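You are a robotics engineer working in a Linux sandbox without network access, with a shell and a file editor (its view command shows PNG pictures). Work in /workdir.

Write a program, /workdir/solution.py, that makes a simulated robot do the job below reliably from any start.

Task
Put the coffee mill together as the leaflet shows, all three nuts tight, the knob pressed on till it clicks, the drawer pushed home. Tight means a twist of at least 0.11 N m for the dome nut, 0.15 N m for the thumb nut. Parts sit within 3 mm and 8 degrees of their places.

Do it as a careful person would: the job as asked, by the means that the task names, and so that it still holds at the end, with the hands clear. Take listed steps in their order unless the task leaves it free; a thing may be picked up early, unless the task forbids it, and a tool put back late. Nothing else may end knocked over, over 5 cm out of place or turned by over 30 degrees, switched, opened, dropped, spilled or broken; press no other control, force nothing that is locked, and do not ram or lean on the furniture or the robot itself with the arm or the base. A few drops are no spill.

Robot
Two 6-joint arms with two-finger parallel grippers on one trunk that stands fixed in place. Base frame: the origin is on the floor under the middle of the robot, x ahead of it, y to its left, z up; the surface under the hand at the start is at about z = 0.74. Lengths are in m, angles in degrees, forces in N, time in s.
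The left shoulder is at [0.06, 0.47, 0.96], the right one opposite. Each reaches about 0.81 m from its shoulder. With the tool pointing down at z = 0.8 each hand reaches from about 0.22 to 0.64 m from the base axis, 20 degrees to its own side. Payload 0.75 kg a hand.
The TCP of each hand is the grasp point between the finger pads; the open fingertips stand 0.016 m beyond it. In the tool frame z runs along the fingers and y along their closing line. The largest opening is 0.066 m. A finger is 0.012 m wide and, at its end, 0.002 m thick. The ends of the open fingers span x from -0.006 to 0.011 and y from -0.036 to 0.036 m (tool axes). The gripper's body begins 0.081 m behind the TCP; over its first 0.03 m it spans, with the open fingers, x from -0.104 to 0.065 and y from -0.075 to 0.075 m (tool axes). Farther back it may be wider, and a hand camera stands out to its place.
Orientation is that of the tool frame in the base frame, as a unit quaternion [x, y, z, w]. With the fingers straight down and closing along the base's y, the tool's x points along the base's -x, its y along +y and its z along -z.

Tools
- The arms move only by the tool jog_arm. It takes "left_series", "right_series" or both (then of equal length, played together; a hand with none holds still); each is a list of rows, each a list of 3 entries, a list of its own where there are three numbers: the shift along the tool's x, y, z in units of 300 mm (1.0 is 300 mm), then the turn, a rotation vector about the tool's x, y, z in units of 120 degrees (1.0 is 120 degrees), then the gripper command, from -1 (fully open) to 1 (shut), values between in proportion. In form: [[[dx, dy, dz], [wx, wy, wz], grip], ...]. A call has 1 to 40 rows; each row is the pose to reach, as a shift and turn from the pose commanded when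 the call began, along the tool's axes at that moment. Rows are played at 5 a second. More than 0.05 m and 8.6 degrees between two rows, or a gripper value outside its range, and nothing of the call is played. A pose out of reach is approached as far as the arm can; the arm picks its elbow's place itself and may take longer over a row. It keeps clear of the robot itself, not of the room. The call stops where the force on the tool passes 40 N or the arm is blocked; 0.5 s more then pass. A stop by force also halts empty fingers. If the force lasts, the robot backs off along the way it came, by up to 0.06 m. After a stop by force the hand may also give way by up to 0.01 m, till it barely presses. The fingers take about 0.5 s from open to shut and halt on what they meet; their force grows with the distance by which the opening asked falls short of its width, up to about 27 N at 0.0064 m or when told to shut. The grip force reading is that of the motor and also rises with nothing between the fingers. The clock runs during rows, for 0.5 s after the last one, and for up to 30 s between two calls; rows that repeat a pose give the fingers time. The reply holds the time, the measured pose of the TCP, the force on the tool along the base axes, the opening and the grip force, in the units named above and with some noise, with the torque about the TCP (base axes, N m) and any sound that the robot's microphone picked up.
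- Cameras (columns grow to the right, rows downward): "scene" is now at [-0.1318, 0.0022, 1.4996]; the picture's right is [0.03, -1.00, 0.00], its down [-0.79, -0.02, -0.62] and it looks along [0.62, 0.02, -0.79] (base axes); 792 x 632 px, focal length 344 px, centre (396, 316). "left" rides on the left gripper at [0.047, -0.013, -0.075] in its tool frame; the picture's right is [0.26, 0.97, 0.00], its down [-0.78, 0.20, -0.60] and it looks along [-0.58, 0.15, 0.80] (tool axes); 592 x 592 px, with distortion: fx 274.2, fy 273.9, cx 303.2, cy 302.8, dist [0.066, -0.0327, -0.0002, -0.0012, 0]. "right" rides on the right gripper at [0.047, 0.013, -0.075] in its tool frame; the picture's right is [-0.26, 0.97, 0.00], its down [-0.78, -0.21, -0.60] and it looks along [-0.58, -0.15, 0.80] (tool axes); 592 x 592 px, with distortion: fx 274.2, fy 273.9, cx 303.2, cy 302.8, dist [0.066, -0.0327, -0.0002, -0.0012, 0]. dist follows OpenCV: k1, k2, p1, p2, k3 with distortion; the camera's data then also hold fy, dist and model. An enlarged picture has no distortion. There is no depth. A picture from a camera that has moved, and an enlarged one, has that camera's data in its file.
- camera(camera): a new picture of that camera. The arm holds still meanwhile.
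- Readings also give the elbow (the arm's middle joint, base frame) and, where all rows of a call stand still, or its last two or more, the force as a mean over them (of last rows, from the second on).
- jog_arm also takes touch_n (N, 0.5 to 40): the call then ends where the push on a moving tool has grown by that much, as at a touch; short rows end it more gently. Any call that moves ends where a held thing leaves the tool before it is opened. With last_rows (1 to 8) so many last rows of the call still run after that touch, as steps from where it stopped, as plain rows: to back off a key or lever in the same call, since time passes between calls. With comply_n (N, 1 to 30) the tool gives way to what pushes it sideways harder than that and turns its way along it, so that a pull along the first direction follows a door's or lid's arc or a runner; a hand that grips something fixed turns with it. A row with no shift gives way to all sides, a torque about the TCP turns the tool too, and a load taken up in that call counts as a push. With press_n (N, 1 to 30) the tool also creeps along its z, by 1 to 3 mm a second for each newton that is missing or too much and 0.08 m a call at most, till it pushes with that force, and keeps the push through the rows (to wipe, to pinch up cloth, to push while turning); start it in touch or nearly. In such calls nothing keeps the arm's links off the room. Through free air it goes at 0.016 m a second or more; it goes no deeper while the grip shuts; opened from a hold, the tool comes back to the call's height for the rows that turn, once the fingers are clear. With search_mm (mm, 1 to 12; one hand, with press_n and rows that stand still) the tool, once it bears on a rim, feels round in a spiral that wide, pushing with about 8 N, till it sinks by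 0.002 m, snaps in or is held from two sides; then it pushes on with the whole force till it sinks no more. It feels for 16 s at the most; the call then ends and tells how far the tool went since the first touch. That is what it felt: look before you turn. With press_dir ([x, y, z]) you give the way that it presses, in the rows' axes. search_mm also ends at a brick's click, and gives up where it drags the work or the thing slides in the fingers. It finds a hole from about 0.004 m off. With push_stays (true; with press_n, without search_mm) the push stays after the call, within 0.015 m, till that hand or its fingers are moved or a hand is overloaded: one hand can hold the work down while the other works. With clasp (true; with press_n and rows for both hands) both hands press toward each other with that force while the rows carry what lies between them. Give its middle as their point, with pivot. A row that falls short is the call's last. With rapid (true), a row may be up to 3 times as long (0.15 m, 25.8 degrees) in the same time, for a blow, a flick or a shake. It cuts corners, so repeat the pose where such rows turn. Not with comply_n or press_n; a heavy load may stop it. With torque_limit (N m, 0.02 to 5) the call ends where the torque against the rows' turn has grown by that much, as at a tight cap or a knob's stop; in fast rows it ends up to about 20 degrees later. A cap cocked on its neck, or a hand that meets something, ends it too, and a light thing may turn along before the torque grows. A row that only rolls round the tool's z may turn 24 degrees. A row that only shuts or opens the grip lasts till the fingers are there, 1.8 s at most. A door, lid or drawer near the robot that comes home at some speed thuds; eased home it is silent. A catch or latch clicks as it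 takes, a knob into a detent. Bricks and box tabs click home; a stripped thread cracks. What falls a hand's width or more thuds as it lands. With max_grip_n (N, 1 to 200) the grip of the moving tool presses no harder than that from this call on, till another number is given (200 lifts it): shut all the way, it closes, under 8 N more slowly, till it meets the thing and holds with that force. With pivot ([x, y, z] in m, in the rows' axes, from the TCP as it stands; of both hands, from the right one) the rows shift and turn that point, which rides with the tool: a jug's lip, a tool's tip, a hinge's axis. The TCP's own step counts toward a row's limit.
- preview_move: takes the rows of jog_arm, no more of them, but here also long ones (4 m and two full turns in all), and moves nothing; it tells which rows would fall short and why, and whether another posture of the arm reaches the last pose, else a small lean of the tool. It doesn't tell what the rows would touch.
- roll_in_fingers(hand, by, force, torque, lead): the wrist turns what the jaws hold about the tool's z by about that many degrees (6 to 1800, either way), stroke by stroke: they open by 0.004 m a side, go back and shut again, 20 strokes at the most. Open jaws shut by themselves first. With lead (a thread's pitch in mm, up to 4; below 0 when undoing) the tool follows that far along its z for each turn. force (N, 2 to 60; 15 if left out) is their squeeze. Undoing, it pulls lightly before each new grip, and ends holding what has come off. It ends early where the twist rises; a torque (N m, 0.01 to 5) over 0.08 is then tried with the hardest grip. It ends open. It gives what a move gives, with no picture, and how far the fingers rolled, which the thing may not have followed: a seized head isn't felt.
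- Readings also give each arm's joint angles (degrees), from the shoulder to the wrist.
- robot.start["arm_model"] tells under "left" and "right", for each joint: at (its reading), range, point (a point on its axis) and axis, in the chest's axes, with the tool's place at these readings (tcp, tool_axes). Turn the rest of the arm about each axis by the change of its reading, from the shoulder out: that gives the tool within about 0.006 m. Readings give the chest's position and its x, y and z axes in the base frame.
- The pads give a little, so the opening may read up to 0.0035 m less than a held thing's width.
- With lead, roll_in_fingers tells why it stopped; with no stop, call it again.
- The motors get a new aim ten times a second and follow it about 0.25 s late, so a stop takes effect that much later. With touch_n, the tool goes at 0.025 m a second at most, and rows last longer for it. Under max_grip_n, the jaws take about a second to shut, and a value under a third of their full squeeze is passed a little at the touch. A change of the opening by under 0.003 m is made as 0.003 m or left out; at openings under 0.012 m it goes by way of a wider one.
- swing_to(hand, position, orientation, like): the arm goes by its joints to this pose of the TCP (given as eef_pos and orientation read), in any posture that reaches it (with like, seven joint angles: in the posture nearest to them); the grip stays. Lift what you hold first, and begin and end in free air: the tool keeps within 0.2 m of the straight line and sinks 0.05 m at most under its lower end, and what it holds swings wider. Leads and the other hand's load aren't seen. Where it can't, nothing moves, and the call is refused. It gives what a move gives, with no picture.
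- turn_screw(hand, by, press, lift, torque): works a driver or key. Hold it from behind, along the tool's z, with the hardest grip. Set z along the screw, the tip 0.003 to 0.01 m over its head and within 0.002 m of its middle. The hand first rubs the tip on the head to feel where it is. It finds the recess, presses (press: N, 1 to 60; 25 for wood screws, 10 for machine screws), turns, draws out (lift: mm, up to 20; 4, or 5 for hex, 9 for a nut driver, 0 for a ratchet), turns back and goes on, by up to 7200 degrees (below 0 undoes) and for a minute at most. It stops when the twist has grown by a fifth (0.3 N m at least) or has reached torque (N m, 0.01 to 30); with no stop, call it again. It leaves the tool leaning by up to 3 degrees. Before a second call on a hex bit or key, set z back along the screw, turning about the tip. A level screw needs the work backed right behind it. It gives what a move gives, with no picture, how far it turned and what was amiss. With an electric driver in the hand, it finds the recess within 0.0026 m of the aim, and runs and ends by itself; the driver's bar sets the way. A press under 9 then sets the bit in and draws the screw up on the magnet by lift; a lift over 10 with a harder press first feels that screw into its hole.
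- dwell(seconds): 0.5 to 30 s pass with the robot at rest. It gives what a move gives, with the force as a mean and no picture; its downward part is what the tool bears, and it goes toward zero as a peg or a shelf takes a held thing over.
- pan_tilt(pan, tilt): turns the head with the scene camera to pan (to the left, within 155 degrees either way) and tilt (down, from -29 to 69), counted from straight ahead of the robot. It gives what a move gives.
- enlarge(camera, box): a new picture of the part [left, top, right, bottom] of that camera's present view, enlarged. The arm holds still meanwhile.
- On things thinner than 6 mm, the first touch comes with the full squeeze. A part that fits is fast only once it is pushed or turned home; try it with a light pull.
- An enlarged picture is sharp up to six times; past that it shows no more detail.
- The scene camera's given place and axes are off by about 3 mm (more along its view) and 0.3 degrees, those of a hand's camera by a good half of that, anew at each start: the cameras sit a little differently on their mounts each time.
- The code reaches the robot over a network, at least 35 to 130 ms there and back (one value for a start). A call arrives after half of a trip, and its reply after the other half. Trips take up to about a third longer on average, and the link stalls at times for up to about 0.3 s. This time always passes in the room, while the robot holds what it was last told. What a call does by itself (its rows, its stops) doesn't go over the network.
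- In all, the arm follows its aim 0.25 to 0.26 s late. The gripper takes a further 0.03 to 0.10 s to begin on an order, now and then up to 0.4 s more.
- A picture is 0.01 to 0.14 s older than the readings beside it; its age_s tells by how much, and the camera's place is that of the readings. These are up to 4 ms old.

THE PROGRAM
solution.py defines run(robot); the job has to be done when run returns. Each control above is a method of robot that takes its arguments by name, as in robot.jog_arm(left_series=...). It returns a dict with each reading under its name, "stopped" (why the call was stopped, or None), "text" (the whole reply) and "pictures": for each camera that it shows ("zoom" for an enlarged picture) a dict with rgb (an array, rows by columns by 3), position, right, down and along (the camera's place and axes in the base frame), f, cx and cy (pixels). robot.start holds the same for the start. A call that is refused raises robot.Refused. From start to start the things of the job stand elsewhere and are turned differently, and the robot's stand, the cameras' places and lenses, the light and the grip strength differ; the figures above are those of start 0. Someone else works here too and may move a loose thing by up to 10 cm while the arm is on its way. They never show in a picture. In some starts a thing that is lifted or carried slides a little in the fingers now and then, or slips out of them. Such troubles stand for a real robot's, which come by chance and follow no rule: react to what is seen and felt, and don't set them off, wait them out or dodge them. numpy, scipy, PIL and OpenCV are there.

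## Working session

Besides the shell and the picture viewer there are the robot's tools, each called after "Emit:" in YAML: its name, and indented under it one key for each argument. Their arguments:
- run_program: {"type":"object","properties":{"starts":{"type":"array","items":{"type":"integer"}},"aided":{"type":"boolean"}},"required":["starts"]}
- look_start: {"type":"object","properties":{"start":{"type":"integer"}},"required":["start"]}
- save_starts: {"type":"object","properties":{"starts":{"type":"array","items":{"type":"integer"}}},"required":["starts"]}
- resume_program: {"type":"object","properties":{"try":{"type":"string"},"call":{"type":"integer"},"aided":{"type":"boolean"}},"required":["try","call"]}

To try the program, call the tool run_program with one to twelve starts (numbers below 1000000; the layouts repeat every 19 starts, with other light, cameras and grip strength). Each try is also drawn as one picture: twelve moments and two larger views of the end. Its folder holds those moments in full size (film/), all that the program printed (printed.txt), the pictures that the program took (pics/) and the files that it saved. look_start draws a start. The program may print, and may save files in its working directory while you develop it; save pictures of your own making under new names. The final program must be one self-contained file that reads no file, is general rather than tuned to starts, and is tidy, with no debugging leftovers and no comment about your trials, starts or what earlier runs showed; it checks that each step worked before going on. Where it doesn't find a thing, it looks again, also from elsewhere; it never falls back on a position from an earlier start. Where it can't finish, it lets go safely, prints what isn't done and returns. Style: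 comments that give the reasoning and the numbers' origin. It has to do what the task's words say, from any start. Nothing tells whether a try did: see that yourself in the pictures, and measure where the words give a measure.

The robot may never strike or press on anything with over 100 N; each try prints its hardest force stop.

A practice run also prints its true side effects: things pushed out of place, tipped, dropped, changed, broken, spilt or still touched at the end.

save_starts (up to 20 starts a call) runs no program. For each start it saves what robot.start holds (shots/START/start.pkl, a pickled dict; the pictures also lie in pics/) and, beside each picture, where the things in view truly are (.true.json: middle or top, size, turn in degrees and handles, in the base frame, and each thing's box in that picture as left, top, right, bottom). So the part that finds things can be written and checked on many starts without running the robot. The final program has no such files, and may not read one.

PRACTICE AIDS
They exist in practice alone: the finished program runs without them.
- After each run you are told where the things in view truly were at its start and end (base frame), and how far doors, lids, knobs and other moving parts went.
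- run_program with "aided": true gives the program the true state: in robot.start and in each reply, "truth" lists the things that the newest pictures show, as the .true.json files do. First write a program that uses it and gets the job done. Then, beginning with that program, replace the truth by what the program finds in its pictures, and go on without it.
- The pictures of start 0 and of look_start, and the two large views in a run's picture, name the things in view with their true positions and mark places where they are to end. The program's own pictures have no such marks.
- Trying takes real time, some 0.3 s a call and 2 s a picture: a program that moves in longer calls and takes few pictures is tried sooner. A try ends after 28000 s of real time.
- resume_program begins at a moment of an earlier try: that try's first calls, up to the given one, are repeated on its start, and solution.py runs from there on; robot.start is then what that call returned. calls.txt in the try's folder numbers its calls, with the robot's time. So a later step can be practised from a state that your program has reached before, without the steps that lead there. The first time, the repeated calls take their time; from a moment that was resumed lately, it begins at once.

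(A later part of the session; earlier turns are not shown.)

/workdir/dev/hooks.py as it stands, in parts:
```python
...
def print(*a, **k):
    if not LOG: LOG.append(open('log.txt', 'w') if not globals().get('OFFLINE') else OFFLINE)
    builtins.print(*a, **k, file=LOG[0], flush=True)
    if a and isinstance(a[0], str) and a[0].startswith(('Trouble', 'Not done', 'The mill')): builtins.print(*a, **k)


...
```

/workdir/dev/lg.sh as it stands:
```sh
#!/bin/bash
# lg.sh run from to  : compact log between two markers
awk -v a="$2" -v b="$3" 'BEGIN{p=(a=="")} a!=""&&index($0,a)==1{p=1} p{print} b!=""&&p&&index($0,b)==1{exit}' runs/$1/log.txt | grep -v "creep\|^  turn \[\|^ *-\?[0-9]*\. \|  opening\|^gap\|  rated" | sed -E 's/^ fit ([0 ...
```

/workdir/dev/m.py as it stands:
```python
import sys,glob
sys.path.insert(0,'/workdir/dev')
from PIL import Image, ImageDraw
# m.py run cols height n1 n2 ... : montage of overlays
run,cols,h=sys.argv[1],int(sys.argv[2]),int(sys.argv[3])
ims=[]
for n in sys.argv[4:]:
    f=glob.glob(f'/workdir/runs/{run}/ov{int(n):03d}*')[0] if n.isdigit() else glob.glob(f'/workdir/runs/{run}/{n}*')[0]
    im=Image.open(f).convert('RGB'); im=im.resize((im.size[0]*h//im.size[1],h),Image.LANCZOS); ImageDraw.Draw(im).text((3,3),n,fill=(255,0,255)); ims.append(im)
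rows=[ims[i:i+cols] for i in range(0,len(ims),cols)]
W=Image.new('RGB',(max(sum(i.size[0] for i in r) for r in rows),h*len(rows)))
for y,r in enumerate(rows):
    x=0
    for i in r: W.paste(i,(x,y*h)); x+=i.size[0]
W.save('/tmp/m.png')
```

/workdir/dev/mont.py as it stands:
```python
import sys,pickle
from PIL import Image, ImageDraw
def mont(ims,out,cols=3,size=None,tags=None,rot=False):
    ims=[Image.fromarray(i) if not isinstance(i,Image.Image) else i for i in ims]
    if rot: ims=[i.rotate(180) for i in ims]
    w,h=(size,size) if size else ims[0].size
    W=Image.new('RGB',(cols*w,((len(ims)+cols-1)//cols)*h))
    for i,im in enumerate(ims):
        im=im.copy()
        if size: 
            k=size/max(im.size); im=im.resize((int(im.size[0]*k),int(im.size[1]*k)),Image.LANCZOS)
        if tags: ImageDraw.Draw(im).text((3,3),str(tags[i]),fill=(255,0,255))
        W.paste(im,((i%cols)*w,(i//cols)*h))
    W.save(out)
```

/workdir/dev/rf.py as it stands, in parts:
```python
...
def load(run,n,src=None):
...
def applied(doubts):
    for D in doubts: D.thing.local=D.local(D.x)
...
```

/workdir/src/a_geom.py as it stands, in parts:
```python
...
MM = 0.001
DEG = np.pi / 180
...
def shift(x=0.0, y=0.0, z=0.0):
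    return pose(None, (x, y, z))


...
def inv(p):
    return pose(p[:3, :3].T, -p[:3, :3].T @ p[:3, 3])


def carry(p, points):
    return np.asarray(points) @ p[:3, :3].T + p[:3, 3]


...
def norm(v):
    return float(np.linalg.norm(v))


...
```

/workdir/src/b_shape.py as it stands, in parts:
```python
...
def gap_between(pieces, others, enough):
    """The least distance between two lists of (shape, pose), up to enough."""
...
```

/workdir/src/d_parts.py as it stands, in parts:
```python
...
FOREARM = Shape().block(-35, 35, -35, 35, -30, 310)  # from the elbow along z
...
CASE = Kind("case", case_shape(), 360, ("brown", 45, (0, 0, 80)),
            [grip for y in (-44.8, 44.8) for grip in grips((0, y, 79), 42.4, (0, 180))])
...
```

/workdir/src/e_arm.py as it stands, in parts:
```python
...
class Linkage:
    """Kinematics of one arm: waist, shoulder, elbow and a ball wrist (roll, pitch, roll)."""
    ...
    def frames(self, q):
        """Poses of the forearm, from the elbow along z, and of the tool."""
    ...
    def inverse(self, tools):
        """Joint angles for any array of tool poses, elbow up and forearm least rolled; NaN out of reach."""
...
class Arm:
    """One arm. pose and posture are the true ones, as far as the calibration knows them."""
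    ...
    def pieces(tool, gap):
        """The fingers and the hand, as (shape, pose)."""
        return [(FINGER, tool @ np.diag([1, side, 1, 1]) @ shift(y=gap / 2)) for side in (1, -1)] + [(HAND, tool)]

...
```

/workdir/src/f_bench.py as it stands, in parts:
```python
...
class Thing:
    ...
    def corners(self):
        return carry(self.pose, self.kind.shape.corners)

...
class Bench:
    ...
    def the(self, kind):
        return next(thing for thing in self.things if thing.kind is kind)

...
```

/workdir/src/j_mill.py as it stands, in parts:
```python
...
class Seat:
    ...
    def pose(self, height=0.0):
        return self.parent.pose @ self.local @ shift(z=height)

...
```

View /workdir/runs/040_start1/film.png

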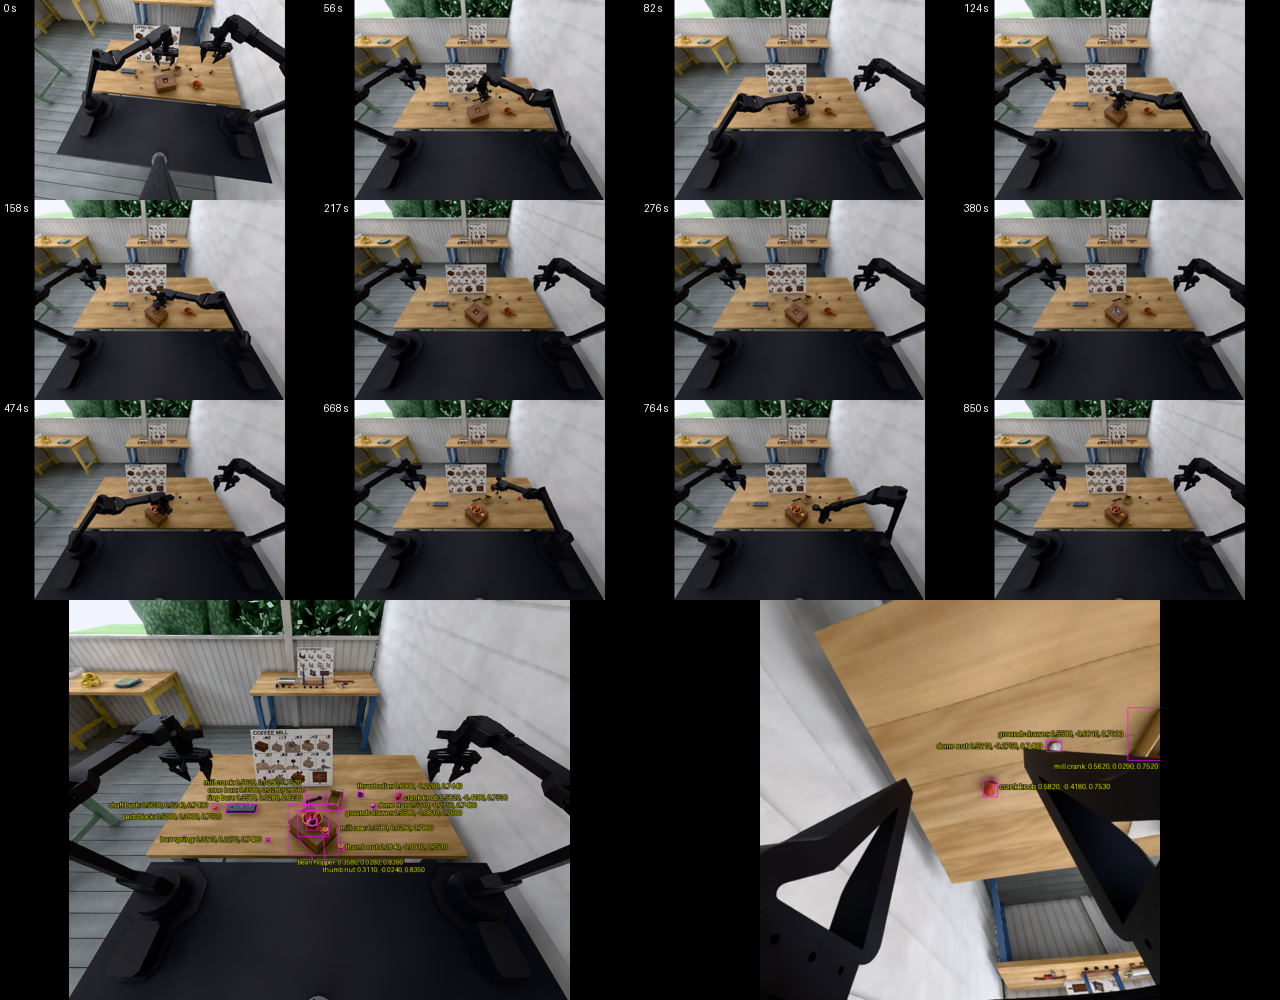

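```bash
cd /workdir; sed -n 334,530p runs/040_start1/log.txt | grep -v "rated\|opening" | cut -c1-190 | awk 'NR>20' | sed -E 's/ +/ /g' | head -190
```

```text
 creep [ -0.2 0.4 -13.6] [-0.2 -0.1 -0. ] lead [-0.2 -1.7 6.3] f [ 3.8 -5.2 4.3]
 creep [ -0.2 0.2 -11.6] [-0.2 -0.1 -0. ] lead [-0.1 -1.6 6.3] f [ 2.3 -5.5 3.1]
 creep [ 0.2 -0.3 -9.8] [-0.2 -0.1 -0. ] lead [ 0.2 -1.9 6.1] f [ 3.2 -5.8 3.5]
 creep [ 0.3 -0.3 -8.6] [-0.2 -0.1 -0. ] lead [ 0.6 -2. 5.3] f [ 2.7 -4.4 4.1]
 creep [-0. -0. -7.7] [-0. -0. -0.] lead [ 0.7 -1.8 4.2] f [ 1.9 -3.8 5.4]
 creep [-0.1 0.3 -5.9] [-0. -0. -0.] lead [ 0.6 -1.4 4. ] f [ 1.7 -3.8 4. ]
 creep [ 0.2 0.1 -3.3] [-0. -0. -0.] lead [ 0.9 -1.5 4.6] f [ 1.9 -4.3 5.6]
 creep [-0.1 0.2 -1.5] [-0. -0. -0.] lead [ 0.7 -1.3 4.4] f [ 0.3 -0.6 3.8]
 creep [ 0.3 -0.4 0.7] [-0.1 -0.1 -0. ] lead [ 1.1 -1.8 4.6] f [-1. 1.5 3.7]
gate [ 0.3 -0.4 -0.3]
 creep [ 0.3 -0.4 -4.3] [-0.1 -0.1 0. ] lead [ 1.1 -1.8 4.6] f [-1. 1.5 3.7]
 creep [-0. 0.2 -2.9] [-0. -0. -0.] lead [ 0.8 -1.3 4. ] f [ 2. -4.3 4.6]
 creep [ 0.9 0.9 -1.1] [ 0.1 -0. 0.1] lead [ 1.7 -0.5 3.8] f [ 1.6 -3. 7.9]
 creep [ 0.8 0.9 -1. ] [ 0.1 -0. 0.1] lead [ 1.7 -0.4 1.9] f [ 3.4 -7.9 11.6]
 creep [ 0.8 1. -1. ] [ 0.1 -0. 0.1] lead [ 1.8 -0.1 -0.1] f [ 4. -10.3 13.7]
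left 1.0 [ 4. -10.3 13.7]
 fit 66 call 368 t 477.8: case [-0.1 0. -0.1] [-0.1 -0.1 -0.1]; cone burr [-0. -0. -0.] [ 0.3 -0.1 0. ]; thumb nut [-0.2 -0. -0.1] [-0.3 0.5 0. ] | case:0.87(140)/1.00(13) hopper:0.93(371)/0
height thumb nut [-0.1 -0.2 6.2] 0.7 0
 fit 67 call 373 t 484.1: case [ 0.3 -0.2 0.2] [-0.3 -0.3 0.2]; cone burr [ 0. 0. -0.] [-0.2 -0. 0. ]; thumb nut [-0.3 0.1 -0.7] [0.6 0.4 0. ] | case:0.92(262)/1.00(40) hopper:0.98(400)/0.8
 TRUE thumb nut [-69.3 0.8 90. ] yaw -161 tilt 0 | mine [-70.3 0.1 89.3] -60 | case [357. 28.] 48.0
height thumb nut [-0.3 0.1 5.3] 0.7 0
 fit 68 call 377 t 494.2: case [-0.1 -1.4 -0.1] [ 0.6 0.4 -0.5]; cone burr [0. 0. 0.] [-0.2 0.1 0. ]; thumb nut [-0.2 -0.2 0.5] [0. 0. 0.] | case:0.87(378)/0.65(34) hopper:0.93(400)/0.94(148
 TRUE thumb nut [-69.3 0.8 90. ] yaw -161 tilt 0 | mine [-70.2 -0.2 89.8] -60 | case [357. 28.] 48.0
height thumb nut [-0.2 -0.2 5.8] 0.0 0
 creep [ -1.6 -0.4 -44.5] [ 0.5 0.4 -0.4] lead [-0.4 1.9 3.2] f [2.6 3.7 5.1]
 creep [ -0.1 -0.8 -27.2] [ 0.6 0.2 -0.4] lead [-0.4 1. 2.5] f [3. 4.1 5.3]
 creep [ 1.8 -1.1 -15.2] [ 0.1 -0.1 -0.1] lead [1.4 0. 2.4] f [2. 4.4 5.2]
 creep [ 1. -0.7 -12.2] [ 0.1 -0.1 -0. ] lead [ 1.6 -0.2 2.4] f [2.1 4.3 5.2]
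 creep [ 0.3 -0.2 -9.3] [ 0.1 -0.1 -0.1] lead [ 1.4 -0.1 2.3] f [1.5 5.4 5.8]
 creep [ 0.3 1.1 -3.6] [-0.1 -0. -0. ] lead [1.5 1.2 5. ] f [3.8 7.2 4. ]
 creep [ 0.1 0.7 -1.8] [-0.4 0.1 0.1] lead [0.2 2.2 3.8] f [1.9 2.8 5. ]
 creep [0.4 1.2 3. ] [-0. -0.2 0.1] lead [0.6 3. 5.6] f [ -6.5 -13.2 0.8]
height thumb nut [-0.2 -0.2 5.8] 0.0 0
hand [0.3 1.4 2.6] trim [0.2 0.8 1.6]
turn 0.07 idle -0.01 20.0 [ 0.9 3.1 -0.7] 33
hand [-0.5 -0.4 -0.1] trim [-0.1 0.6 1.5]
turn 0.02 idle -0.02 19.8 [-0.3 -3.6 0.2] 33
hand [-0.9 -0.9 -0.6] trim [-0.6 0.1 1.1]
turn 0.01 idle -0.03 19.8 [1. 0. 0.6] 32
 fit 69 call 395 t 543.3: case [ 0. -0. 0.2] [0.2 0.2 0.3]; cone burr [0. 0. 0.] [0. 0. 0.]; thumb nut [-0.2 0. -0.2] [0. 0. 0.] | case:0.91(321)/0.71(14) hopper:0.96(206)/0.70(63) ring:1.0
 TRUE thumb nut [-70.1 0.1 88. ] yaw 110 tilt 0 | mine [-70.2 0. 87.8] -60 | case [358. 28.] 48.0
height thumb nut [-0.2 0. 3.8] 0.0 0
hand [ 1. -0.6 -0.2] trim [-0. -0.3 1. ]
turn 0.02 idle 0.01 20.0 [1.6 3.3 0.8] 32
hand [0.3 0.4 0.1] trim [0.1 0. 1.1]
turn 0.01 idle 0.0 20.0 [4. 6.2 3.2] 32
hand [-0.5 0.3 -1.1] trim [-0.2 0.2 0.4]
turn 0.02 idle -0.0 20.0 [3.1 3.8 2.1] 32
 fit 70 call 406 t 585.6: case [ 0.6 -0.2 -0.1] [ 0. -0.1 0.2]; cone burr [0. 0. 0.] [0. 0. 0.]; thumb nut [-0.3 -0.1 0. ] [0. 0. 0.] | case:0.90(328)/0.65(17) hopper:0.95(211)/0.54(68) ring
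 TRUE thumb nut [-70.1 0.1 86. ] yaw 32 tilt 0 | mine [-70.3 -0.1 86. ] -60 | case [358. 28.] 48.0
height thumb nut [-0.3 -0.1 2. ] 0.0 0
hand [-0.7 -0.8 -0.5] trim [-0.6 -0.2 0.1]
turn 0.01 idle -0.0 19.8 [-5.8 -8.9 -0.1] 33
hand [0.2 0.3 0.5] trim [-0.4 -0. 0.4]
turn 0.02 idle 0.05 20.0 [2.4 5.5 0.9] 32
hand [0.4 0.4 0.1] trim [-0.2 0.2 0.4]
 [414 jog_arm] stopped in row 4 (right hand): the torque grew by the amount asked; the commanded pose is now the measured one stopped in row 4 (right hand): the torque grew by the amount a
turn inf idle 0.03 19.6 [5.5 7.3 2.9] 19
 fit 71 call 418 t 622.0: case [-0.1 -0.5 0.2] [-0. 0. 0.2]; cone burr [-0. -0. 0.] [-0.5 0.3 0. ]; thumb nut [-0.3 0.1 -0.5] [0. 0. 0.] | case:0.82(345)/0.29(7) hopper:0.95(288)/0.85(73) 
 TRUE thumb nut [-70.1 0.1 84. ] yaw -178 tilt 0 | mine [-70.3 0.1 84.3] -60 | case [358. 28.] 48.0
height thumb nut [-0.3 0.1 0.3] 0.0 0
hand [ 0.8 -0. 0.3] trim [0.3 0.2 0.6]
 [420 jog_arm] stopped in row 7 (right hand): the torque grew by the amount asked; the commanded pose is now the measured one stopped in row 7 (right hand): the torque grew by the amount a
turn inf idle -0.02 19.4 [-3.6 -8.1 0.2] -4
hand [ 0.4 0.4 -0. ] trim [0.5 0.4 0.6]
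 [424 jog_arm] stopped in row 7 (right hand): the torque grew by the amount asked; the commanded pose is now the measured one stopped in row 7 (right hand): the torque grew by the amount a
turn inf idle -0.05 19.4 [-1.5 -0.5 0.6] -4
 fit 72 call 428 t 637.7: case [ 0.2 -0.1 -0.3] [ 0. -0. 0.1]; cone burr [ 0. -0. -0.] [0.6 0.1 0. ]; thumb nut [-0.2 0. 0.1] [0. 0. 0.] | case:0.76(342)/0.00(0) hopper:0.96(331)/0.76(71) 
 TRUE thumb nut [-70.1 0.1 84. ] yaw 177 tilt 0 | mine [-70.2 0. 84.4] -60 | case [358. 28.] 48.0
height thumb nut [-0.2 0. 0.4] 0.0 0
=== s06 at call 431 t 643.7 cpu 101
relay thumb nut right [290. -90. 740.] 0 3.4
 fit 73 call 433 t 668.1: thumb nut [3. 0.6 0.1] [ 0.2 -0.1 0. ] | thumb:0.94(341)
 creep [ 3.4 0.2 -24.2] [ 0.5 -0.4 0. ] lead [2. 0.2 6.7] f [0.9 1.6 5.6]
 creep [ 1.8 -0.9 -7.5] [ 0.1 -0.1 -0.3] lead [ 3.4 -0.5 5.5] f [0.4 0.4 4.6]
 creep [1.3 0.3 1.4] [-0.1 -0.2 0.1] lead [ 4.4 -0. 6.9] f [-6.2 -3. 4.6]
 fit 74 call 436 t 671.0: thumb nut [-0.3 0. 0.6] [ 0.1 -0.1 0. ] | thumb:0.86(348)
 creep [ 0.5 -0.3 -15.2] [-0. -0.1 0.1] lead [ 3.9 -0.6 7.6] f [-6.2 -3. 4.6]
 creep [ 1.2 0.3 -11.9] [ 0.1 -0.3 -0. ] lead [ 4.9 -0.2 7.9] f [-5.6 -2.2 4. ]
 creep [ 1.9 1.6 -5.9] [ 0.3 -0.6 0. ] lead [ 6.2 1.3 10.8] f [-17.6 -9.7 4.7]
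 creep [-1.2 -0.2 -6.1] [-0.3 0.4 0.1] lead [3.1 2.5 7.7] f [ 0. -0.5 4.9]
 creep [-0.1 0.6 -0.7] [ 0.1 0. -0.2] lead [ 3.6 3.1 10.1] f [-22. -13.3 4.1]
pick thumb nut right miss [-0.5 -0.6 -0.5] [-0. -0. -0.2]
gap 0.0196 0.0209
 fit 75 call 443 t 678.0: thumb nut [-0.1 -0.1 -0.6] [0. 0.1 0. ] | thumb:0.83(265)
 fit 76 call 446 t 688.7: thumb nut [ 0.1 0. -0. ] [ 0.1 0.1 -0. ] | thumb:0.84(266)
 creep [ -2.2 1.6 -46.4] [ 0.1 0.3 -0. ] lead [-1.3 2.1 4.3] f [-3.6 -3.4 2.5]
 creep [ 0.8 0.5 -30.6] [ 0.2 0.1 -0.1] lead [-0.3 2.2 1.9] f [4.1 2. 4.8]
 creep [ 2.5 1.2 -12.2] [ 0.4 -0.1 -0.3] lead [1.9 2.9 2.1] f [-1. -1.3 4.4]
 creep [ 2. -0.3 -9.1] [ 0. -0.1 -0.3] lead [2.8 2. 2.8] f [-0.7 -1.2 4.8]
 creep [ 2.6 0.7 -6. ] [ 0.2 -0.3 -0.2] lead [4.2 2.7 3.3] f [-4.3 -4.2 4.4]
 creep [ 2.4 0.9 -4.5] [ 0.1 -0.4 -0.2] lead [5.2 3.3 2.3] f [-6.4 -6.9 7.3]
 creep [ 0.5 -1.2 -4.4] [-0.3 -0.1 0.1] lead [ 4.6 1.8 -0. ] f [-5.2 -6.2 11.2]
 creep [ 0.3 -1.6 -4.4] [-0.6 -0.1 0.1] lead [ 4.6 1. -2.5] f [-5.4 -7.2 14.4]
down 4.386519573476688
plan thumb nut left 2.11 tilt 10 10
 fit 77 call 459 t 713.8: thumb nut [1.3 5.7 0.1] [-0. -0. 0.] | thumb:0.05(302)
Trouble: the thumb nut is not where it was seen.
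relay thumb nut right [290. -90. 740.] 0 0.3
 fit 78 call 474 t 760.0: thumb nut [-0.3 -3. 0.2] [-0.1 0.1 0. ] | thumb:0.93(297)
 creep [ -1.8 -2.9 -28.7] [-0.3 0.5 0.1] lead [-0.4 1.3 0.4] f [3.5 3. 5.8]
 creep [ 1. -2. -11.5] [-0.2 0.2 -0.2] lead [ 0.7 -0.3 -0.4] f [2.4 2.7 4.9]
 creep [ 0.4 -0.8 0.3] [ 0. 0. -0.2] lead [ 1.1 -0.9 -0.1] f [1.4 2.4 6.3]
 fit 79 call 477 t 762.8: thumb nut [0.1 0.1 0.2] [ 0.1 -0.1 0. ] | thumb:0.80(318)
 creep [ -0.2 -0.1 -17. ] [ 0.1 -0. -0.2] lead [ 0.5 -0.2 0.4] f [1.4 2.4 6.3]
 creep [ 0.4 -0.4 -14.3] [ 0.2 -0.1 -0.2] lead [ 0.5 -0.3 0.2] f [1. 2.9 5.7]
 creep [ 0.4 -0.1 -11.8] [ 0.1 -0. -0.2] lead [ 0.7 -0.2 -0.4] f [2.1 3.8 5.6]
 creep [ 0.3 -0.1 -8.1] [ 0.1 -0.2 -0.2] lead [ 0.8 -0.3 0.3] f [2. 4. 5.8]
 creep [ 0.3 -0.3 -5.5] [-0.1 -0.3 0.1] lead [ 1. -0.6 -0.1] f [2.3 3.1 6.2]
 creep [-0.7 0.1 -2.1] [0. 0.1 0.1] lead [-0.5 0.2 0.3] f [3.9 2.8 5.7]
 creep [-0.2 0.9 0.6] [0. 0. 0.3] lead [-0.5 1.1 0. ] f [3. 2.4 6.4]
pick thumb nut right miss [ 0.8 -0.6 0.4] [ 0.1 -0. 0.3]
gap 0.0198 0.0209
 fit 80 call 486 t 771.4: thumb nut [-0.3 -0.1 -0.1] [-0. -0.1 0. ] | thumb:0.76(234)
 fit 81 call 488 t 774.1: thumb nut [ 0.1 0. -0.2] [-0.1 -0.1 -0. ] | thumb:0.79(234)
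 creep [ -1. 1.6 -47.4] [-0.2 -0.2 0.2] lead [-0.2 3. 3.4] f [-0.1 -1.5 4.6]
 creep [ 1.3 0.3 -30. ] [ 0.2 -0.2 -0.4] lead [1. 3. 2.7] f [-0.2 -2.6 4.5]
 creep [ -0.7 -2.3 -13.9] [-0.3 0.3 0.3] lead [0.2 0.9 0.9] f [2.8 2.4 4.3]
 creep [ -0. -1.4 -10.5] [-0.3 0.3 0.3] lead [1.2 0.3 1.8] f [1.7 3.9 4.4]
 creep [ 0.2 -0.6 -8.3] [-0.3 0.3 0.3] lead [1.5 0.5 1.6] f [2.7 4.2 4.3]
 creep [ 0.9 1.2 -4.2] [ 0.2 0.1 -0.3] lead [2.3 1.8 3.1] f [-1.7 -1.2 4.1]
 creep [ 0.9 1.2 -4.2] [ 0.2 -0.1 -0.4] lead [2.6 2.4 0.6] f [-6.4 -8.5 9.4]
down 4.219058834999068
plan thumb nut left 2.11 tilt 10 10
 fit 82 call 500 t 793.9: thumb nut [-0.2 -0.7 1.5] [-0. 0.1 0. ] | thumb:0.95(304)
 creep [ 0.7 -2.6 -22.4] [-0.2 -0.1 0.1] lead [ 1.1 -2.7 6.7] f [ 1.9 -6. 4.2]
 creep [ 0. -0.5 -5.8] [-0.2 -0. 0.2] lead [ 1. -2.9 5.3] f [-1.7 2.5 4. ]
 creep [ 0.4 -1. -0.6] [-0.3 -0.1 0.1] lead [ 1.3 -3.7 6.5] f [-1.4 5.7 4.3]
 fit 83 call 503 t 796.6: thumb nut [-0.3 -0. 0.3] [-0.1 -0.3 0. ] | thumb:0.84(314)
 creep [ -0.1 -1.4 -18.1] [-0.4 -0.3 0.2] lead [ 1.3 -4.1 6.7] f [-1.4 5.7 4.3]
 creep [ 0.1 -1.5 -12.8] [-0.7 -0.3 0.1] lead [ 0.9 -5. 9. ] f [-7.8 23.2 3. ]
 creep [ -0. -0.7 -10.7] [-0.6 -0.5 -0.4] lead [ 0.8 -4.9 8.1] f [-6.1 18.5 3.8]
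 creep [-1.1 2.3 -9.6] [ 0.3 0.1 -0.3] lead [-0.3 -2.4 6.3] f [ 1.7 -6. 3. ]
 creep [ 0.1 -0.1 -3.8] [-0.1 0. -0.1] lead [ 0.4 -3.7 9. ] f [ 2.5 -8.8 3.2]
 creep [-0. 0.2 -3.4] [ 0. 0.1 -0.1] lead [ 0.9 -3.2 6.5] f [ 1.7 -6.6 5.1]
 creep [-0.3 0.4 -3.1] [ 0.1 0.3 -0.1] lead [ 1. -2.8 3.8] f [ 2.6 -12.3 9.3]
Trouble: the fingers met something above the thumb nut.
plan thumb nut left 1.95 tilt 10 10
 fit 84 call 524 t 829.6: thumb nut [-1.2 -1.9 1.4] [-0. 0.1 0. ] | thumb:0.94(302)
 creep [ -0.2 -4.5 -21.3] [-0.5 -0.2 -0.1] lead [ 1.2 -3.4 8. ] f [-8.4 23.3 1.6]
 creep [ 0.3 -2.8 -2.5] [-0.8 -0.3 -0. ] lead [ 1.5 -5.7 8.7] f [-7.1 22.2 3. ]
 creep [-0.3 -1.7 2.1] [-0.8 -0.3 -0. ] lead [ 0.9 -5.9 9.3] f [-6.9 23.1 4.1]
 fit 85 call 527 t 832.2: thumb nut [-0.2 -0. 0.5] [-0.1 -0.3 0. ] | thumb:0.84(314)
 creep [ -0.6 -2. -15.2] [-0.7 -0.5 -0.1] lead [ 1. -6.3 9.6] f [-6.9 23.1 4.1]
 creep [ -1.1 1.6 -12.4] [ 0.1 0. -0.2] lead [ 0.2 -3.9 9.4] f [ 3.1 -9.4 2.2]
 creep [ -0.9 1.7 -11.1] [ 0.4 0.1 -0.1] lead [-0.1 -3.1 7.7] f [ 2.8 -8.5 4.1]
 creep [ 0.3 0.1 -6.1] [ 0. -0.1 0. ] lead [ 0.6 -3.9 9.7] f [ 4.1 -10.1 3.3]
 creep [ 0.1 -0.1 -5.3] [ 0.1 -0.1 0.1] lead [ 0.9 -4. 7.5] f [0.8 1.3 4.3]
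 creep [ 0. 0.3 -3.7] [0.1 0. 0.1] lead [ 0.9 -3.7 6.1] f [-3.3 8.1 4.4]
 creep [-0.4 0.4 -3.5] [ 0.2 0.1 -0.1] lead [ 0.5 -3.4 3.3] f [-2.3 6.8 7.1]
 creep [-0.6 0.7 -3.5] [ 0.3 0.1 -0.2] lead [ 0.1 -3. 0.3] f [-5.2 12.3 10.5]
Trouble: the fingers met something above the thumb nut.
Not done: the second thumb nut tight, the bush put in, the spring put in, the collar put in, the crank put in, the dome nut tight, the knob pressed on, the drawer pushed home.
```

```bash
cd /workdir; python3 dev/m.py 040_start1 3 520 77 82 83; ls runs/040_start1/film runs/040_start1/*.pkl | grep -v fit; ls runs/040_start1/pics | tail -30 | tr '\n' ' '; cat > /tmp/c1.py <<'EOF'
import sys; sys.path.insert(0,'/workdir/dev')
from rf import *
b,pics,doubts,d=load('040_start1',83); applied(doubts)
start=pickle.load(open('/workdir/shots/1/start.pkl','rb'))
L=Linkage(start['arm_model']['left'],np.array(start['chest position']))
a=b.arms[0]; nut=doubts[0].thing
print(nut.pose[:3,3]/MM,[ (t['name'],t['centre']) for t in d['truth'] if 'thumb' in t['name']])
for dz in (0,-15,-18):
    tool=shift(z=dz*MM)@a.pose; q=L.inverse(tool); fore,_=L.frames(q)
    print(dz,(q/DEG).round(),tool[:3,3]/MM)
    for n,p in zip(('f1','f2','hand','fore'),Arm.pieces(tool,a.gap)+[(FOREARM,fore)]):
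        print('  ',n,[(t.kind.name,round(gap_between([p],[t.piece],.03)/MM,1)) for t in b.placed if gap_between([p],[t.piece],.03)<.03])
print(a.pose.round(3), a.gap)
print(carry(inv(shift(z=-.015)@a.pose),b.the(CASE).corners[8:]).round(3)[np.argsort(np.linalg.norm(carry(inv(a.pose),b.the(CASE).corners[8:]),axis=1))[:12]])
EOF
python /tmp/c1.py
```

```text
runs/040_start1/state_s01.pkl
runs/040_start1/state_s02.pkl
runs/040_start1/state_s03.pkl
runs/040_start1/state_s04.pkl
runs/040_start1/state_s05.pkl
runs/040_start1/state_s06.pkl

runs/040_start1/film:
00_0s.png
01_56s.png
02_82s.png
03_124s.png
04_158s.png
05_217s.png
06_276s.png
07_380s.png
08_474s.png
09_668s.png
10_764s.png
11_850s.png
519_zoom.json 519_zoom.png 522_zoom.json 522_zoom.png 532_zoom.json 532_zoom.png 534_zoom.json 534_zoom.png 546_zoom.json 546_zoom.png 549_zoom.json 549_zoom.png 563_scene.json 563_scene.png 564_zoom.json 564_zoom.png 565_zoom.json 565_zoom.png 566_zoom.json 566_zoom.png 567_zoom.json 567_zoom.png 568_zoom.json 568_zoom.png 569_zoom.json 569_zoom.png 571_zoom.json 571_zoom.png 574_zoom.json 574_zoom.png 
```

View /tmp/m.png

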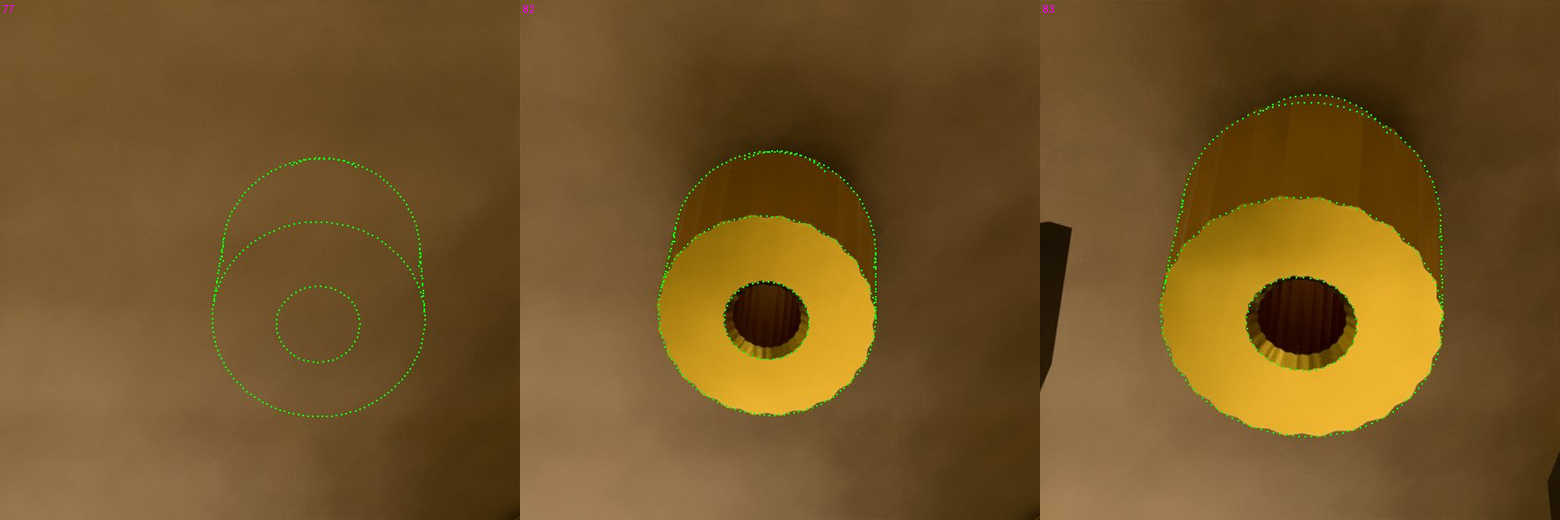

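```bash
cd /workdir; sed -i 's/^from rf import \*/from rf import *\nfrom builtins import print/' /tmp/c1.py; python /tmp/c1.py
```

```text
[289.5 -90.8 741.8] [('thumb nut', [0.311, -0.024, 0.835]), ('thumb nut', [0.284, -0.091, 0.751])]
0 [71. 61. 42. -9. 72. 58.] [287.7 -88.9 788.6]
   f1 [('case', np.float64(9.2)), ('thumb nut', np.float64(9.3)), ('hopper', np.float64(12.3)), ('thumb nut', np.float64(10.9))]
   f2 [('thumb nut', np.float64(7.9))]
   hand [('hopper', np.float64(13.5)), ('thumb nut', np.float64(21.2))]
   fore []
-15 [71. 63. 42. -9. 70. 58.] [287.7 -88.9 773.6]
   f1 [('case', np.float64(6.5)), ('thumb nut', np.float64(9.3)), ('hopper', np.float64(9.9)), ('thumb nut', np.float64(10.9))]
   f2 [('thumb nut', np.float64(6.4))]
   hand [('case', np.float64(21.5)), ('hopper', np.float64(9.7)), ('thumb nut', np.float64(8.1))]
   fore []
-18 [71. 63. 42. -9. 70. 58.] [287.7 -88.9 770.6]
   f1 [('case', np.float64(6.0)), ('thumb nut', np.float64(9.3)), ('hopper', np.float64(7.8)), ('thumb nut', np.float64(10.9))]
   f2 [('thumb nut', np.float64(6.3))]
   hand [('case', np.float64(18.5)), ('hopper', np.float64(9.2)), ('thumb nut', np.float64(5.1))]
   fore []
[[-1.   0.3  0.2  0.3]
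 [ 0.3  1.  -0.  -0.1]
 [-0.2  0.  -1.   0.8]
 [ 0.   0.   0.   1. ]] 0.0365
[[-0.1  0.  -0. ]
 [-0.1  0.  -0. ]
 [-0.   0.1 -0. ]
 [-0.   0.1 -0. ]
 [-0.   0.1 -0. ]
 [-0.   0.1 -0. ]
 [-0.1  0.  -0. ]
 [-0.   0.1 -0. ]
 [-0.   0.1 -0. ]
 [-0.   0.1 -0. ]
 [-0.   0.1 -0. ]
 [-0.   0.1 -0. ]]
```

```bash
cd /workdir; grep -n "^===\|^Trouble\|^plan\|^relay\|^slide" runs/040_start18/log.txt | cut -c1-150; bash dev/lg.sh 040_start18 "=== s05" "Trouble: there is no free" 150 | head -190
```

```text
33:=== s01 at call 27 t 61.5 cpu 25
34:slide left [420. 120. 740.] 165.0 ['thumb nut']
75:=== s02 at call 71 t 111.7 cpu 30
76:plan cone burr left 0.01 tilt 0 0
123:=== s03 at call 116 t 151.4 cpu 35
124:plan ring burr left 0.01 tilt 0 0
173:=== s04 at call 164 t 199.3 cpu 43
174:relay hopper right [470. -60. 740.] 0 1.5
200:plan hopper left 2.57 tilt 30 30
249:=== s05 at call 238 t 285.8 cpu 59
250:plan thumb nut left 0.92 tilt 10 10
491:Trouble: the thumb nut does not get tight.
629:=== s06 at call 657 t 822.4 cpu 125
630:plan thumb nut left 0.13 tilt 0 0
715:=== s07 at call 747 t 1019.7 cpu 144
716:plan bush left 0.07 tilt 0 0
881:Trouble: the bush does not go into its place.
882:Trouble: there is no free spot for the bush.
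883:Trouble: there is no free spot for the bush.
884:Trouble: there is no free spot for the bush.
885:Trouble: there is no free spot for the bush.
886:Trouble: there is no free spot for the bush.
=== s05 at call 238 t 285.8 cpu 59
plan thumb nut left 0.92 tilt 10 10
F39 c240 t294 thumb:0.94(301)
F40 c243 t297 thumb:0.84(315)
pick thumb nut left miss [-0.6 -0.9 1.1] [ 0.2 -0.1 0. ]
F41 c252 t305 thumb:0.79(229)
F42 c255 t312 case:0.89(133)/0.92(59) thumb:0.69(100)/0.89(231) 
gate [ 0. 0.3 -1.1]
left 5.0 [ 2.6 -2. 9.5]
F43 c272 t326 case:0.99(84)/0.93(28) thumb:0.77(100)/0.89(230) 
height thumb nut [-0.8 3.1 9.7] 0.8 0
F44 c276 t330 case:0.87(116)/0.68(59) thumb:0.77(100)/0.88(231) 
gate [-0.3 0.5 -1.2]
left 4.0 [ 7.9 -3.8 9.3]
F45 c293 t344 case:1.00(84)/0.93(30) thumb:0.80(100)/0.90(231) 
height thumb nut [0.1 3.3 9.7] 0.7 0
F46 c297 t348 case:0.88(123)/0.70(61) thumb:0.80(100)/0.88(232) 
gate [ 0.1 0.4 -0.2]
left 3.5 [12.3 -8.2 11.2]
F47 c316 t363 case:0.99(86)/0.93(30) thumb:0.76(101)/0.88(236) 
height thumb nut [1.2 3.3 9.4] 2.7 0
F48 c320 t367 case:0.93(120)/0.71(63) thumb:0.83(101)/0.89(236) 
gate [-0.5 0.4 0.1]
left 3.8 [ 9.8 -6.2 8.8]
F49 c337 t381 case:1.00(83)/0.94(32) thumb:0.74(101)/0.88(236) 
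height thumb nut [0.5 3.2 9.8] 0.7 0
F50 c341 t385 case:0.98(125)/0.95(65) thumb:0.83(100)/0.92(236) 
gate [ 0.1 -0.6 -0.9]
left 4.0 [ 7.6 -3.2 9. ]
F51 c356 t397 case:1.00(82)/1.00(28) thumb:0.64(100)/0.87(236) 
height thumb nut [0.3 1.9 9.3] 0.2 0
 [357 jog_arm] stopped in row 6 (left hand): it sank and bears again, or is held from two sides; the commanded pose is now the measured one the left t
F52 c361 t412 case:0.96(80)/1.00(24) thumb:0.83(107)/0.83(214) 
height thumb nut [-0.2 -0.1 6.8] 0.4 0
F53 c366 t417 case:0.98(125)/1.00(31) thumb:0.87(105)/0.78(305) 
 TRUE thumb nut [-70.1 -1.2 90. ] yaw 76 tilt 0 | mine [-70. -0.3 90.5] 91 
height thumb nut [-0. -0.3 6.5] 0.4 0
F54 c369 t425 case:0.83(380)/0.33(33) thumb:0.90(94)/0.83(276) 
 TRUE thumb nut [-70.1 -1.2 90. ] yaw 76 tilt 0 | mine [-70.1 -0.3 91.2] 91 
height thumb nut [-0.1 -0.3 7.2] 0.0 0
height thumb nut [-0.1 -0.3 7.2] 0.0 0
hand [ 0.2 -0.8 0.4] trim [ 0.1 -0.5 0.2]
 [379 jog_arm] None left hand out of reach, approached as far as the arm can: row 4 (row 4: joint 6 at its end (1 is at the shoulder); short by 0.001 
turn 0.06 idle -0.04 19.7 [-8.3 6.1 -0.3] 15
hand [-0.4 -0.5 -0.3] trim [-0.2 -0.8 0.1]
 [383 jog_arm] None left hand out of reach, approached as far as the arm can: row 4 (row 4: joint 6 at its end (1 is at the shoulder); short by 0.001 
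turn 0.05 idle -0.03 19.9 [-11.3 8.8 0.3] 15
hand [-1.2 -0.4 0.5] trim [-0.9 -1. 0.4]
 [387 jog_arm] None left hand out of reach, approached as far as the arm can: row 4 (row 4: joint 6 at its end (1 is at the shoulder); short by 0.001 
turn 0.04 idle -0.0 19.7 [12. -8.3 5.3] 16
F55 c391 t449 case:0.80(341)/0.00(0) thumb:0.86(132)/0.74(300) 
 TRUE thumb nut [-70.1 -1.2 90. ] yaw -70 tilt 0 | mine [-70.1 -0.3 90.5] 91 
height thumb nut [-0.1 -0.3 6.5] 0.0 0
hand [ 1.2 -0.1 6.3] trim [-0.2 -1.1 4.1]
 [393 jog_arm] None left hand out of reach, approached as far as the arm can: row 4 (row 4: joint 6 at its end (1 is at the shoulder); short by 0.001 
turn 0.07 idle -0.03 19.7 [ 18.6 -14.7 6.9] 15
hand [ 2.1 -0.8 5. ] trim [ 1.1 -1.6 6. ]
 [397 jog_arm] None left hand out of reach, approached as far as the arm can: row 4 (row 4: joint 6 at its end (1 is at the shoulder); short by 0.001 
turn 0.09 idle 0.01 19.9 [ 0.5 -0.6 -0.3] 15
hand [-1. 1.1 -2. ] trim [ 0.5 -1. 4.8]
 [401 jog_arm] None left hand out of reach, approached as far as the arm can: row 4 (row 4: joint 6 at its end (1 is at the shoulder); short by 0.001 
turn 0.07 idle -0.03 19.7 [-3.3 3. -0.1] 15
F56 c405 t466 case:0.82(341)/0.00(0) thumb:0.89(131)/0.75(298) 
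 TRUE thumb nut [-70.3 -0.2 89. ] yaw 141 tilt 0 | mine [-70.2 -0.1 89.7] 91 
height thumb nut [-0.2 -0.1 5.7] 0.0 0
hand [-0.2 0.3 0.6] trim [ 0.4 -0.8 5.2]
 [407 jog_arm] None left hand out of reach, approached as far as the arm can: row 4 (row 4: joint 6 at its end (1 is at the shoulder); short by 0.001 
turn 0.06 idle -0.01 19.9 [11.6 -8.1 5.4] 15
hand [-0.6 0.3 -0.3] trim [ 0. -0.6 5. ]
 [411 jog_arm] None left hand out of reach, approached as far as the arm can: row 4 (row 4: joint 6 at its end (1 is at the shoulder); short by 0.001 
turn 0.02 idle 0.0 19.9 [-15.1 11.6 0. ] 15
hand [-0.7 -0.4 -0.9] trim [-0.4 -0.9 4.5]
 [415 jog_arm] None left hand out of reach, approached as far as the arm can: row 4 (row 4: joint 6 at its end (1 is at the shoulder); short by 0.001 
turn 0.05 idle 0.02 19.7 [11. -9.3 4.6] 15
F57 c419 t485 case:0.80(341)/0.00(0) thumb:0.88(130)/0.71(295) 
 TRUE thumb nut [-70.1 -1.2 89. ] yaw -5 tilt 0 | mine [-70.5 -0.2 89.3] 91 
height thumb nut [-0.5 -0.2 5.3] 0.0 0
height thumb nut [-0.5 -0.2 5.3] 0.0 0
hand [ 0.8 -0.5 3.6] trim [ 0.1 -1.1 6. ]
 [421 jog_arm] None left hand out of reach, approached as far as the arm can: row 4 (row 4: joint 6 at its end (1 is at the shoulder); short by 0.001 
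turn 0.03 idle -0.06 19.9 [ 5.9 -2.6 2.4] 15
hand [ 0.1 -0.7 0.7] trim [ 0.1 -1.6 6. ]
 [425 jog_arm] None left hand out of reach, approached as far as the arm can: row 4 (row 4: joint 6 at its end (1 is at the shoulder); short by 0.001 
turn 0.03 idle 0.0 19.7 [13. -8.9 5.8] 16
hand [-0.1 -0.3 -1.2] trim [ 0.1 -1.7 5.3]
 [429 jog_arm] None left hand out of reach, approached as far as the arm can: row 4 (row 4: joint 6 at its end (1 is at the shoulder); short by 0.001 
turn 0.1 idle -0.0 19.7 [-13.9 11.1 -0.6] 15
F58 c433 t502 case:0.80(343)/0.00(0) thumb:0.91(130)/0.68(295) 
 TRUE thumb nut [-70.1 0. 88. ] yaw -153 tilt 0 | mine [-70.5 -0.2 88.9] 91 
height thumb nut [-0.5 -0.2 4.9] 0.0 0
height thumb nut [-0.5 -0.2 4.9] 0.0 0
hand [0.1 0.9 1.3] trim [ 0.2 -1.2 6. ]
 [435 jog_arm] None left hand out of reach, approached as far as the arm can: row 4 (row 4: joint 6 at its end (1 is at the shoulder); short by 0.002 
turn 0.1 idle -0.05 19.9 [ 19. -15.4 7.9] 15
hand [0.2 0.3 1.1] trim [ 0.3 -1. 6. ]
 [439 jog_arm] None left hand out of reach, approached as far as the arm can: row 4 (row 4: joint 6 at its end (1 is at the shoulder); short by 0.001 
turn 0.08 idle -0.01 19.7 [ 17.7 -14.5 7. ] 15
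hand [ 0.3 -1. 0.7] trim [ 0.5 -1.6 6. ]
 [443 jog_arm] None left hand out of reach, approached as far as the arm can: row 4 (row 4: joint 6 at its end (1 is at the shoulder); short by 0.001 
turn 0.08 idle -0.06 19.7 [ 13. -10.3 5. ] 15
F59 c447 t520 case:0.78(342)/0.00(0) thumb:0.87(135)/0.63(297) 
 TRUE thumb nut [-70.1 0. 88. ] yaw 58 tilt 0 | mine [-70.4 -0.2 88.7] 91 
height thumb nut [-0.4 -0.2 4.7] 0.0 0
height thumb nut [-0.4 -0.2 4.7] 0.0 0
hand [ 0.8 -0.6 1.3] trim [ 1. -2. 6.]
 [449 jog_arm] None left hand out of reach, approached as far as the arm can: row 4 (row 4: joint 6 at its end (1 is at the shoulder); short by 0.001 
turn 0.12 idle -0.0 19.9 [11.3 -8.1 4.9] 15
hand [-0.5 0.1 -0.8] trim [ 0.7 -1.9 5.5]
 [453 jog_arm] None left hand out of reach, approached as far as the arm can: row 4 (row 4: joint 6 at its end (1 is at the shoulder); short by 0.001 
turn 0.05 idle -0.03 19.7 [ 18.3 -14.4 8.1] 16
hand [-1.4 0.4 -2. ] trim [-0.1 -1.7 4.3]
 [457 jog_arm] None left hand out of reach, approached as far as the arm can: row 4 (row 4: joint 6 at its end (1 is at the shoulder); short by 0.001 
turn 0.03 idle -0.03 19.9 [-5.8 4. -0.4] 16
F60 c461 t538 case:0.81(340)/0.00(0) thumb:0.88(128)/0.69(295) 
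 TRUE thumb nut [-70.1 0. 88. ] yaw -88 tilt 0 | mine [-70.4 -0.1 88.3] 91 
height thumb nut [-0.4 -0.1 4.3] 0.0 0
height thumb nut [-0.4 -0.1 4.3] 0.0 0
hand [-0.4 0.7 -0.6] trim [-0.4 -1.3 4. ]
 [463 jog_arm] None left hand out of reach, approached as far as the arm can: row 4 (row 4: joint 6 at its end (1 is at the shoulder); short by 0.001 
turn 0.07 idle -0.05 19.9 [-2.5 1.5 -0.7] 16
hand [-0.4 0.1 -0.5] trim [-0.6 -1.2 3.7]
 [467 jog_arm] None left hand out of reach, approached as far as the arm can: row 4 (row 4: joint 6 at its end (1 is at the shoulder); short by 0.001 
turn 0.1 idle 0.01 19.7 [-2.8 2.1 -0.6] 15
hand [-0.7 0.4 -0.7] trim [-1.1 -1. 3.3]
 [471 jog_arm] None left hand out of reach, approached as far as the arm can: row 4 (row 4: joint 6 at its end (1 is at the shoulder); short by 0.001 
turn 0.06 idle -0.05 19.9 [-12.2 9. -0.1] 16
F61 c475 t555 case:0.80(340)/0.00(0) thumb:0.92(130)/0.74(295) 
 TRUE thumb nut [-70.1 0. 87. ] yaw 126 tilt 0 | mine [-70.3 -0.1 87.7] 91 
height thumb nut [-0.3 -0.1 3.7] 0.0 0
hand [ 0.5 -0.1 0.4] trim [-0.8 -1. 3.6]
 [477 jog_arm] None left hand out of reach, approached as far as the arm can: row 4 (row 4: joint 6 at its end (1 is at the shoulder); short by 0.001 
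turn 0.08 idle -0.0 19.7 [12.6 -9.4 4.7] 16
hand [-0.3 0.1 -0.3] trim [-1. -0.9 3.4]
 [481 jog_arm] None left hand out of reach, approached as far as the arm can: row 4 (row 4: joint 6 at its end (1 is at the shoulder); short by 0.001 
turn 0.09 idle -0.05 19.9 [-11.8 10.3 1.1] 15
hand [ 0.1 0. -0.9] trim [-0.9 -0.9 2.8]
 [485 jog_arm] None left hand out of reach, approached as far as the arm can: row 4 (row 4: joint 6 at its end (1 is at the shoulder); short by 0.001 
turn 0.04 idle -0.05 19.9 [ 13.1 -10.2 6.5] 15
F62 c489 t572 case:0.77(340)/0.00(0) thumb:0.84(129)/0.66(292) 
 TRUE thumb nut [-70.1 0. 87. ] yaw -16 tilt 0 | mine [-70.3 -0.1 87.5] 91 
height thumb nut [-0.3 -0.1 3.5] 0.0 0
Trouble: the thumb nut does not get tight.
F63 c508 t604 case:0.98(176)/1.00(32) thumb:0.80(75)/0.94(268) 
 TRUE thumb nut [-70.1 0. 87. ] yaw -16 tilt 0 | mine [-70. -0.2 87.5] 91 
height thumb nut [ 0. -0.2 3.5] 0.4 0
F64 c512 t616 case:0.82(383)/0.58(53) thumb:0.90(94)/0.84(276) 
 TRUE thumb nut [-70.1 0. 87. ] yaw -16 tilt 0 | mine [-70.2 -0.2 88.1] 91 
height thumb nut [-0.2 -0.2 4.1] 0.0 0
height thumb nut [-0.2 -0.2 4.1] 0.0 0
hand [ 1.1 -1.2 2.4] trim [ 0.7 -0.7 1.4]
 [518 jog_arm] None left hand out of reach, approached as far as the arm can: row 4 (row 4: joint 6 at its end (1 is at the shoulder); short by 0.001 
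turn 0.07 idle -0.03 19.9 [ 14. -10.5 5.6] 15
hand [-0.5 -1. 1.4] trim [ 0.4 -1.3 2.2]
 [522 jog_arm] None left hand out of reach, approached as far as the arm can: row 4 (row 4: joint 6 at its end (1 is at the shoulder); short by 0.001 
turn 0.02 idle -0.02 19.9 [ 19.4 -15. 7.6] 16
hand [-1. 0.6 0.4] trim [-0.2 -0.9 2.5]
 [526 jog_arm] None left hand out of reach, approached as far as the arm can: row 4 (row 4: joint 6 at its end (1 is at the shoulder); short by 0.002 
turn 0.05 idle 0.05 19.7 [-9.7 7.2 1.2] 16
F65 c530 t637 case:0.79(339)/0.00(0) thumb:0.88(133)/0.76(298) 
 TRUE thumb nut [-68.9 -0.7 86. ] yaw -156 tilt 0 | mine [-70.4 -0.2 87.3] 91 
height thumb nut [-0.4 -0.2 3.3] 0.0 0
hand [ 0.7 -0. 6.1] trim [ 0.2 -0.9 6. ]
 [532 jog_arm] None left hand out of reach, approached as far as the arm can: row 4 (row 4: joint 6 at its end (1 is at the shoulder); short by 0.001 
turn 0.07 idle -0.03 19.9 [-9.8 8.7 0.7] 16
hand [ 1.4 -1.7 4.4] trim [ 1.1 -2. 6. ]
 [536 jog_arm] None left hand out of reach, approached as far as the arm can: row 4 (row 4: joint 6 at its end (1 is at the shoulder); short by 0.001 
turn 0.08 idle 0.01 19.7 [-11.7 9.8 -0.7] 16
hand [-0.5 0.4 0.6] trim [ 0.8 -1.8 6. ]
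 [540 jog_arm] None left hand out of reach, approached as far as the arm can: row 4 (row 4: joint 6 at its end (1 is at the shoulder); short by 0.001 
turn 0.05 idle 0.04 19.7 [ 8.3 -7.2 5.1] 16
F66 c544 t655 case:0.83(340)/0.00(0) thumb:0.89(131)/0.67(300) 
 TRUE thumb nut [-70.1 0. 86. ] yaw 60 tilt 0 | mine [-70.4 -0.1 86.3] 91 
height thumb nut [-0.4 -0.1 2.3] 0.0 0
hand [-1.1 0.9 0.3] trim [ 0.1 -1.2 6. ]
 [546 jog_arm] None left hand out of reach, approached as far as the arm can: row 4 (row 4: joint 6 at its end (1 is at the shoulder); short by 0.001 
turn 0.08 idle 0.0 19.9 [14.6 -9.7 6.4] 16
hand [1.5 0.3 3.5] trim [ 1. -1. 6.]
 [550 jog_arm] None left hand out of reach, approached as far as the arm can: row 4 (row 4: joint 6 at its end (1 is at the shoulder); short by 0.001 
turn 0.05 idle -0.02 19.7 [ 13.7 -10.3 5.6] 16
hand [-0.1 -0.1 0.3] trim [ 0.9 -1.1 6. ]
 [554 jog_arm] None left hand out of reach, approached as far as the arm can: row 4 (row 4: joint 6 at its end (1 is at the shoulder); short by 0.001 
turn 0.07 idle -0.01 19.9 [ 14.4 -10.6 6.5] 16
F67 c558 t673 case:0.81(340)/0.00(0) thumb:0.92(132)/0.73(298) 
 TRUE thumb nut [-70.1 0. 86. ] yaw -87 tilt 0 | mine [-70.4 -0.1 85.9] 91 
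height thumb nut [-0.4 -0.1 1.9] 0.0 0
hand [-0.2 -0.3 0.9] trim [ 0.8 -1.3 6. ]
turn 0.06 idle 0.02 19.7 [-22.6 19. -3.2] 14
hand [ 0.1 0.1 -0.1] trim [ 0.8 -1.2 6. ]
turn 0.05 idle 0.02 19.9 [ 7.7 -5.2 1. ] 14
hand [-0. -0.1 -0.3] trim [ 0.8 -1.3 5.8]
```

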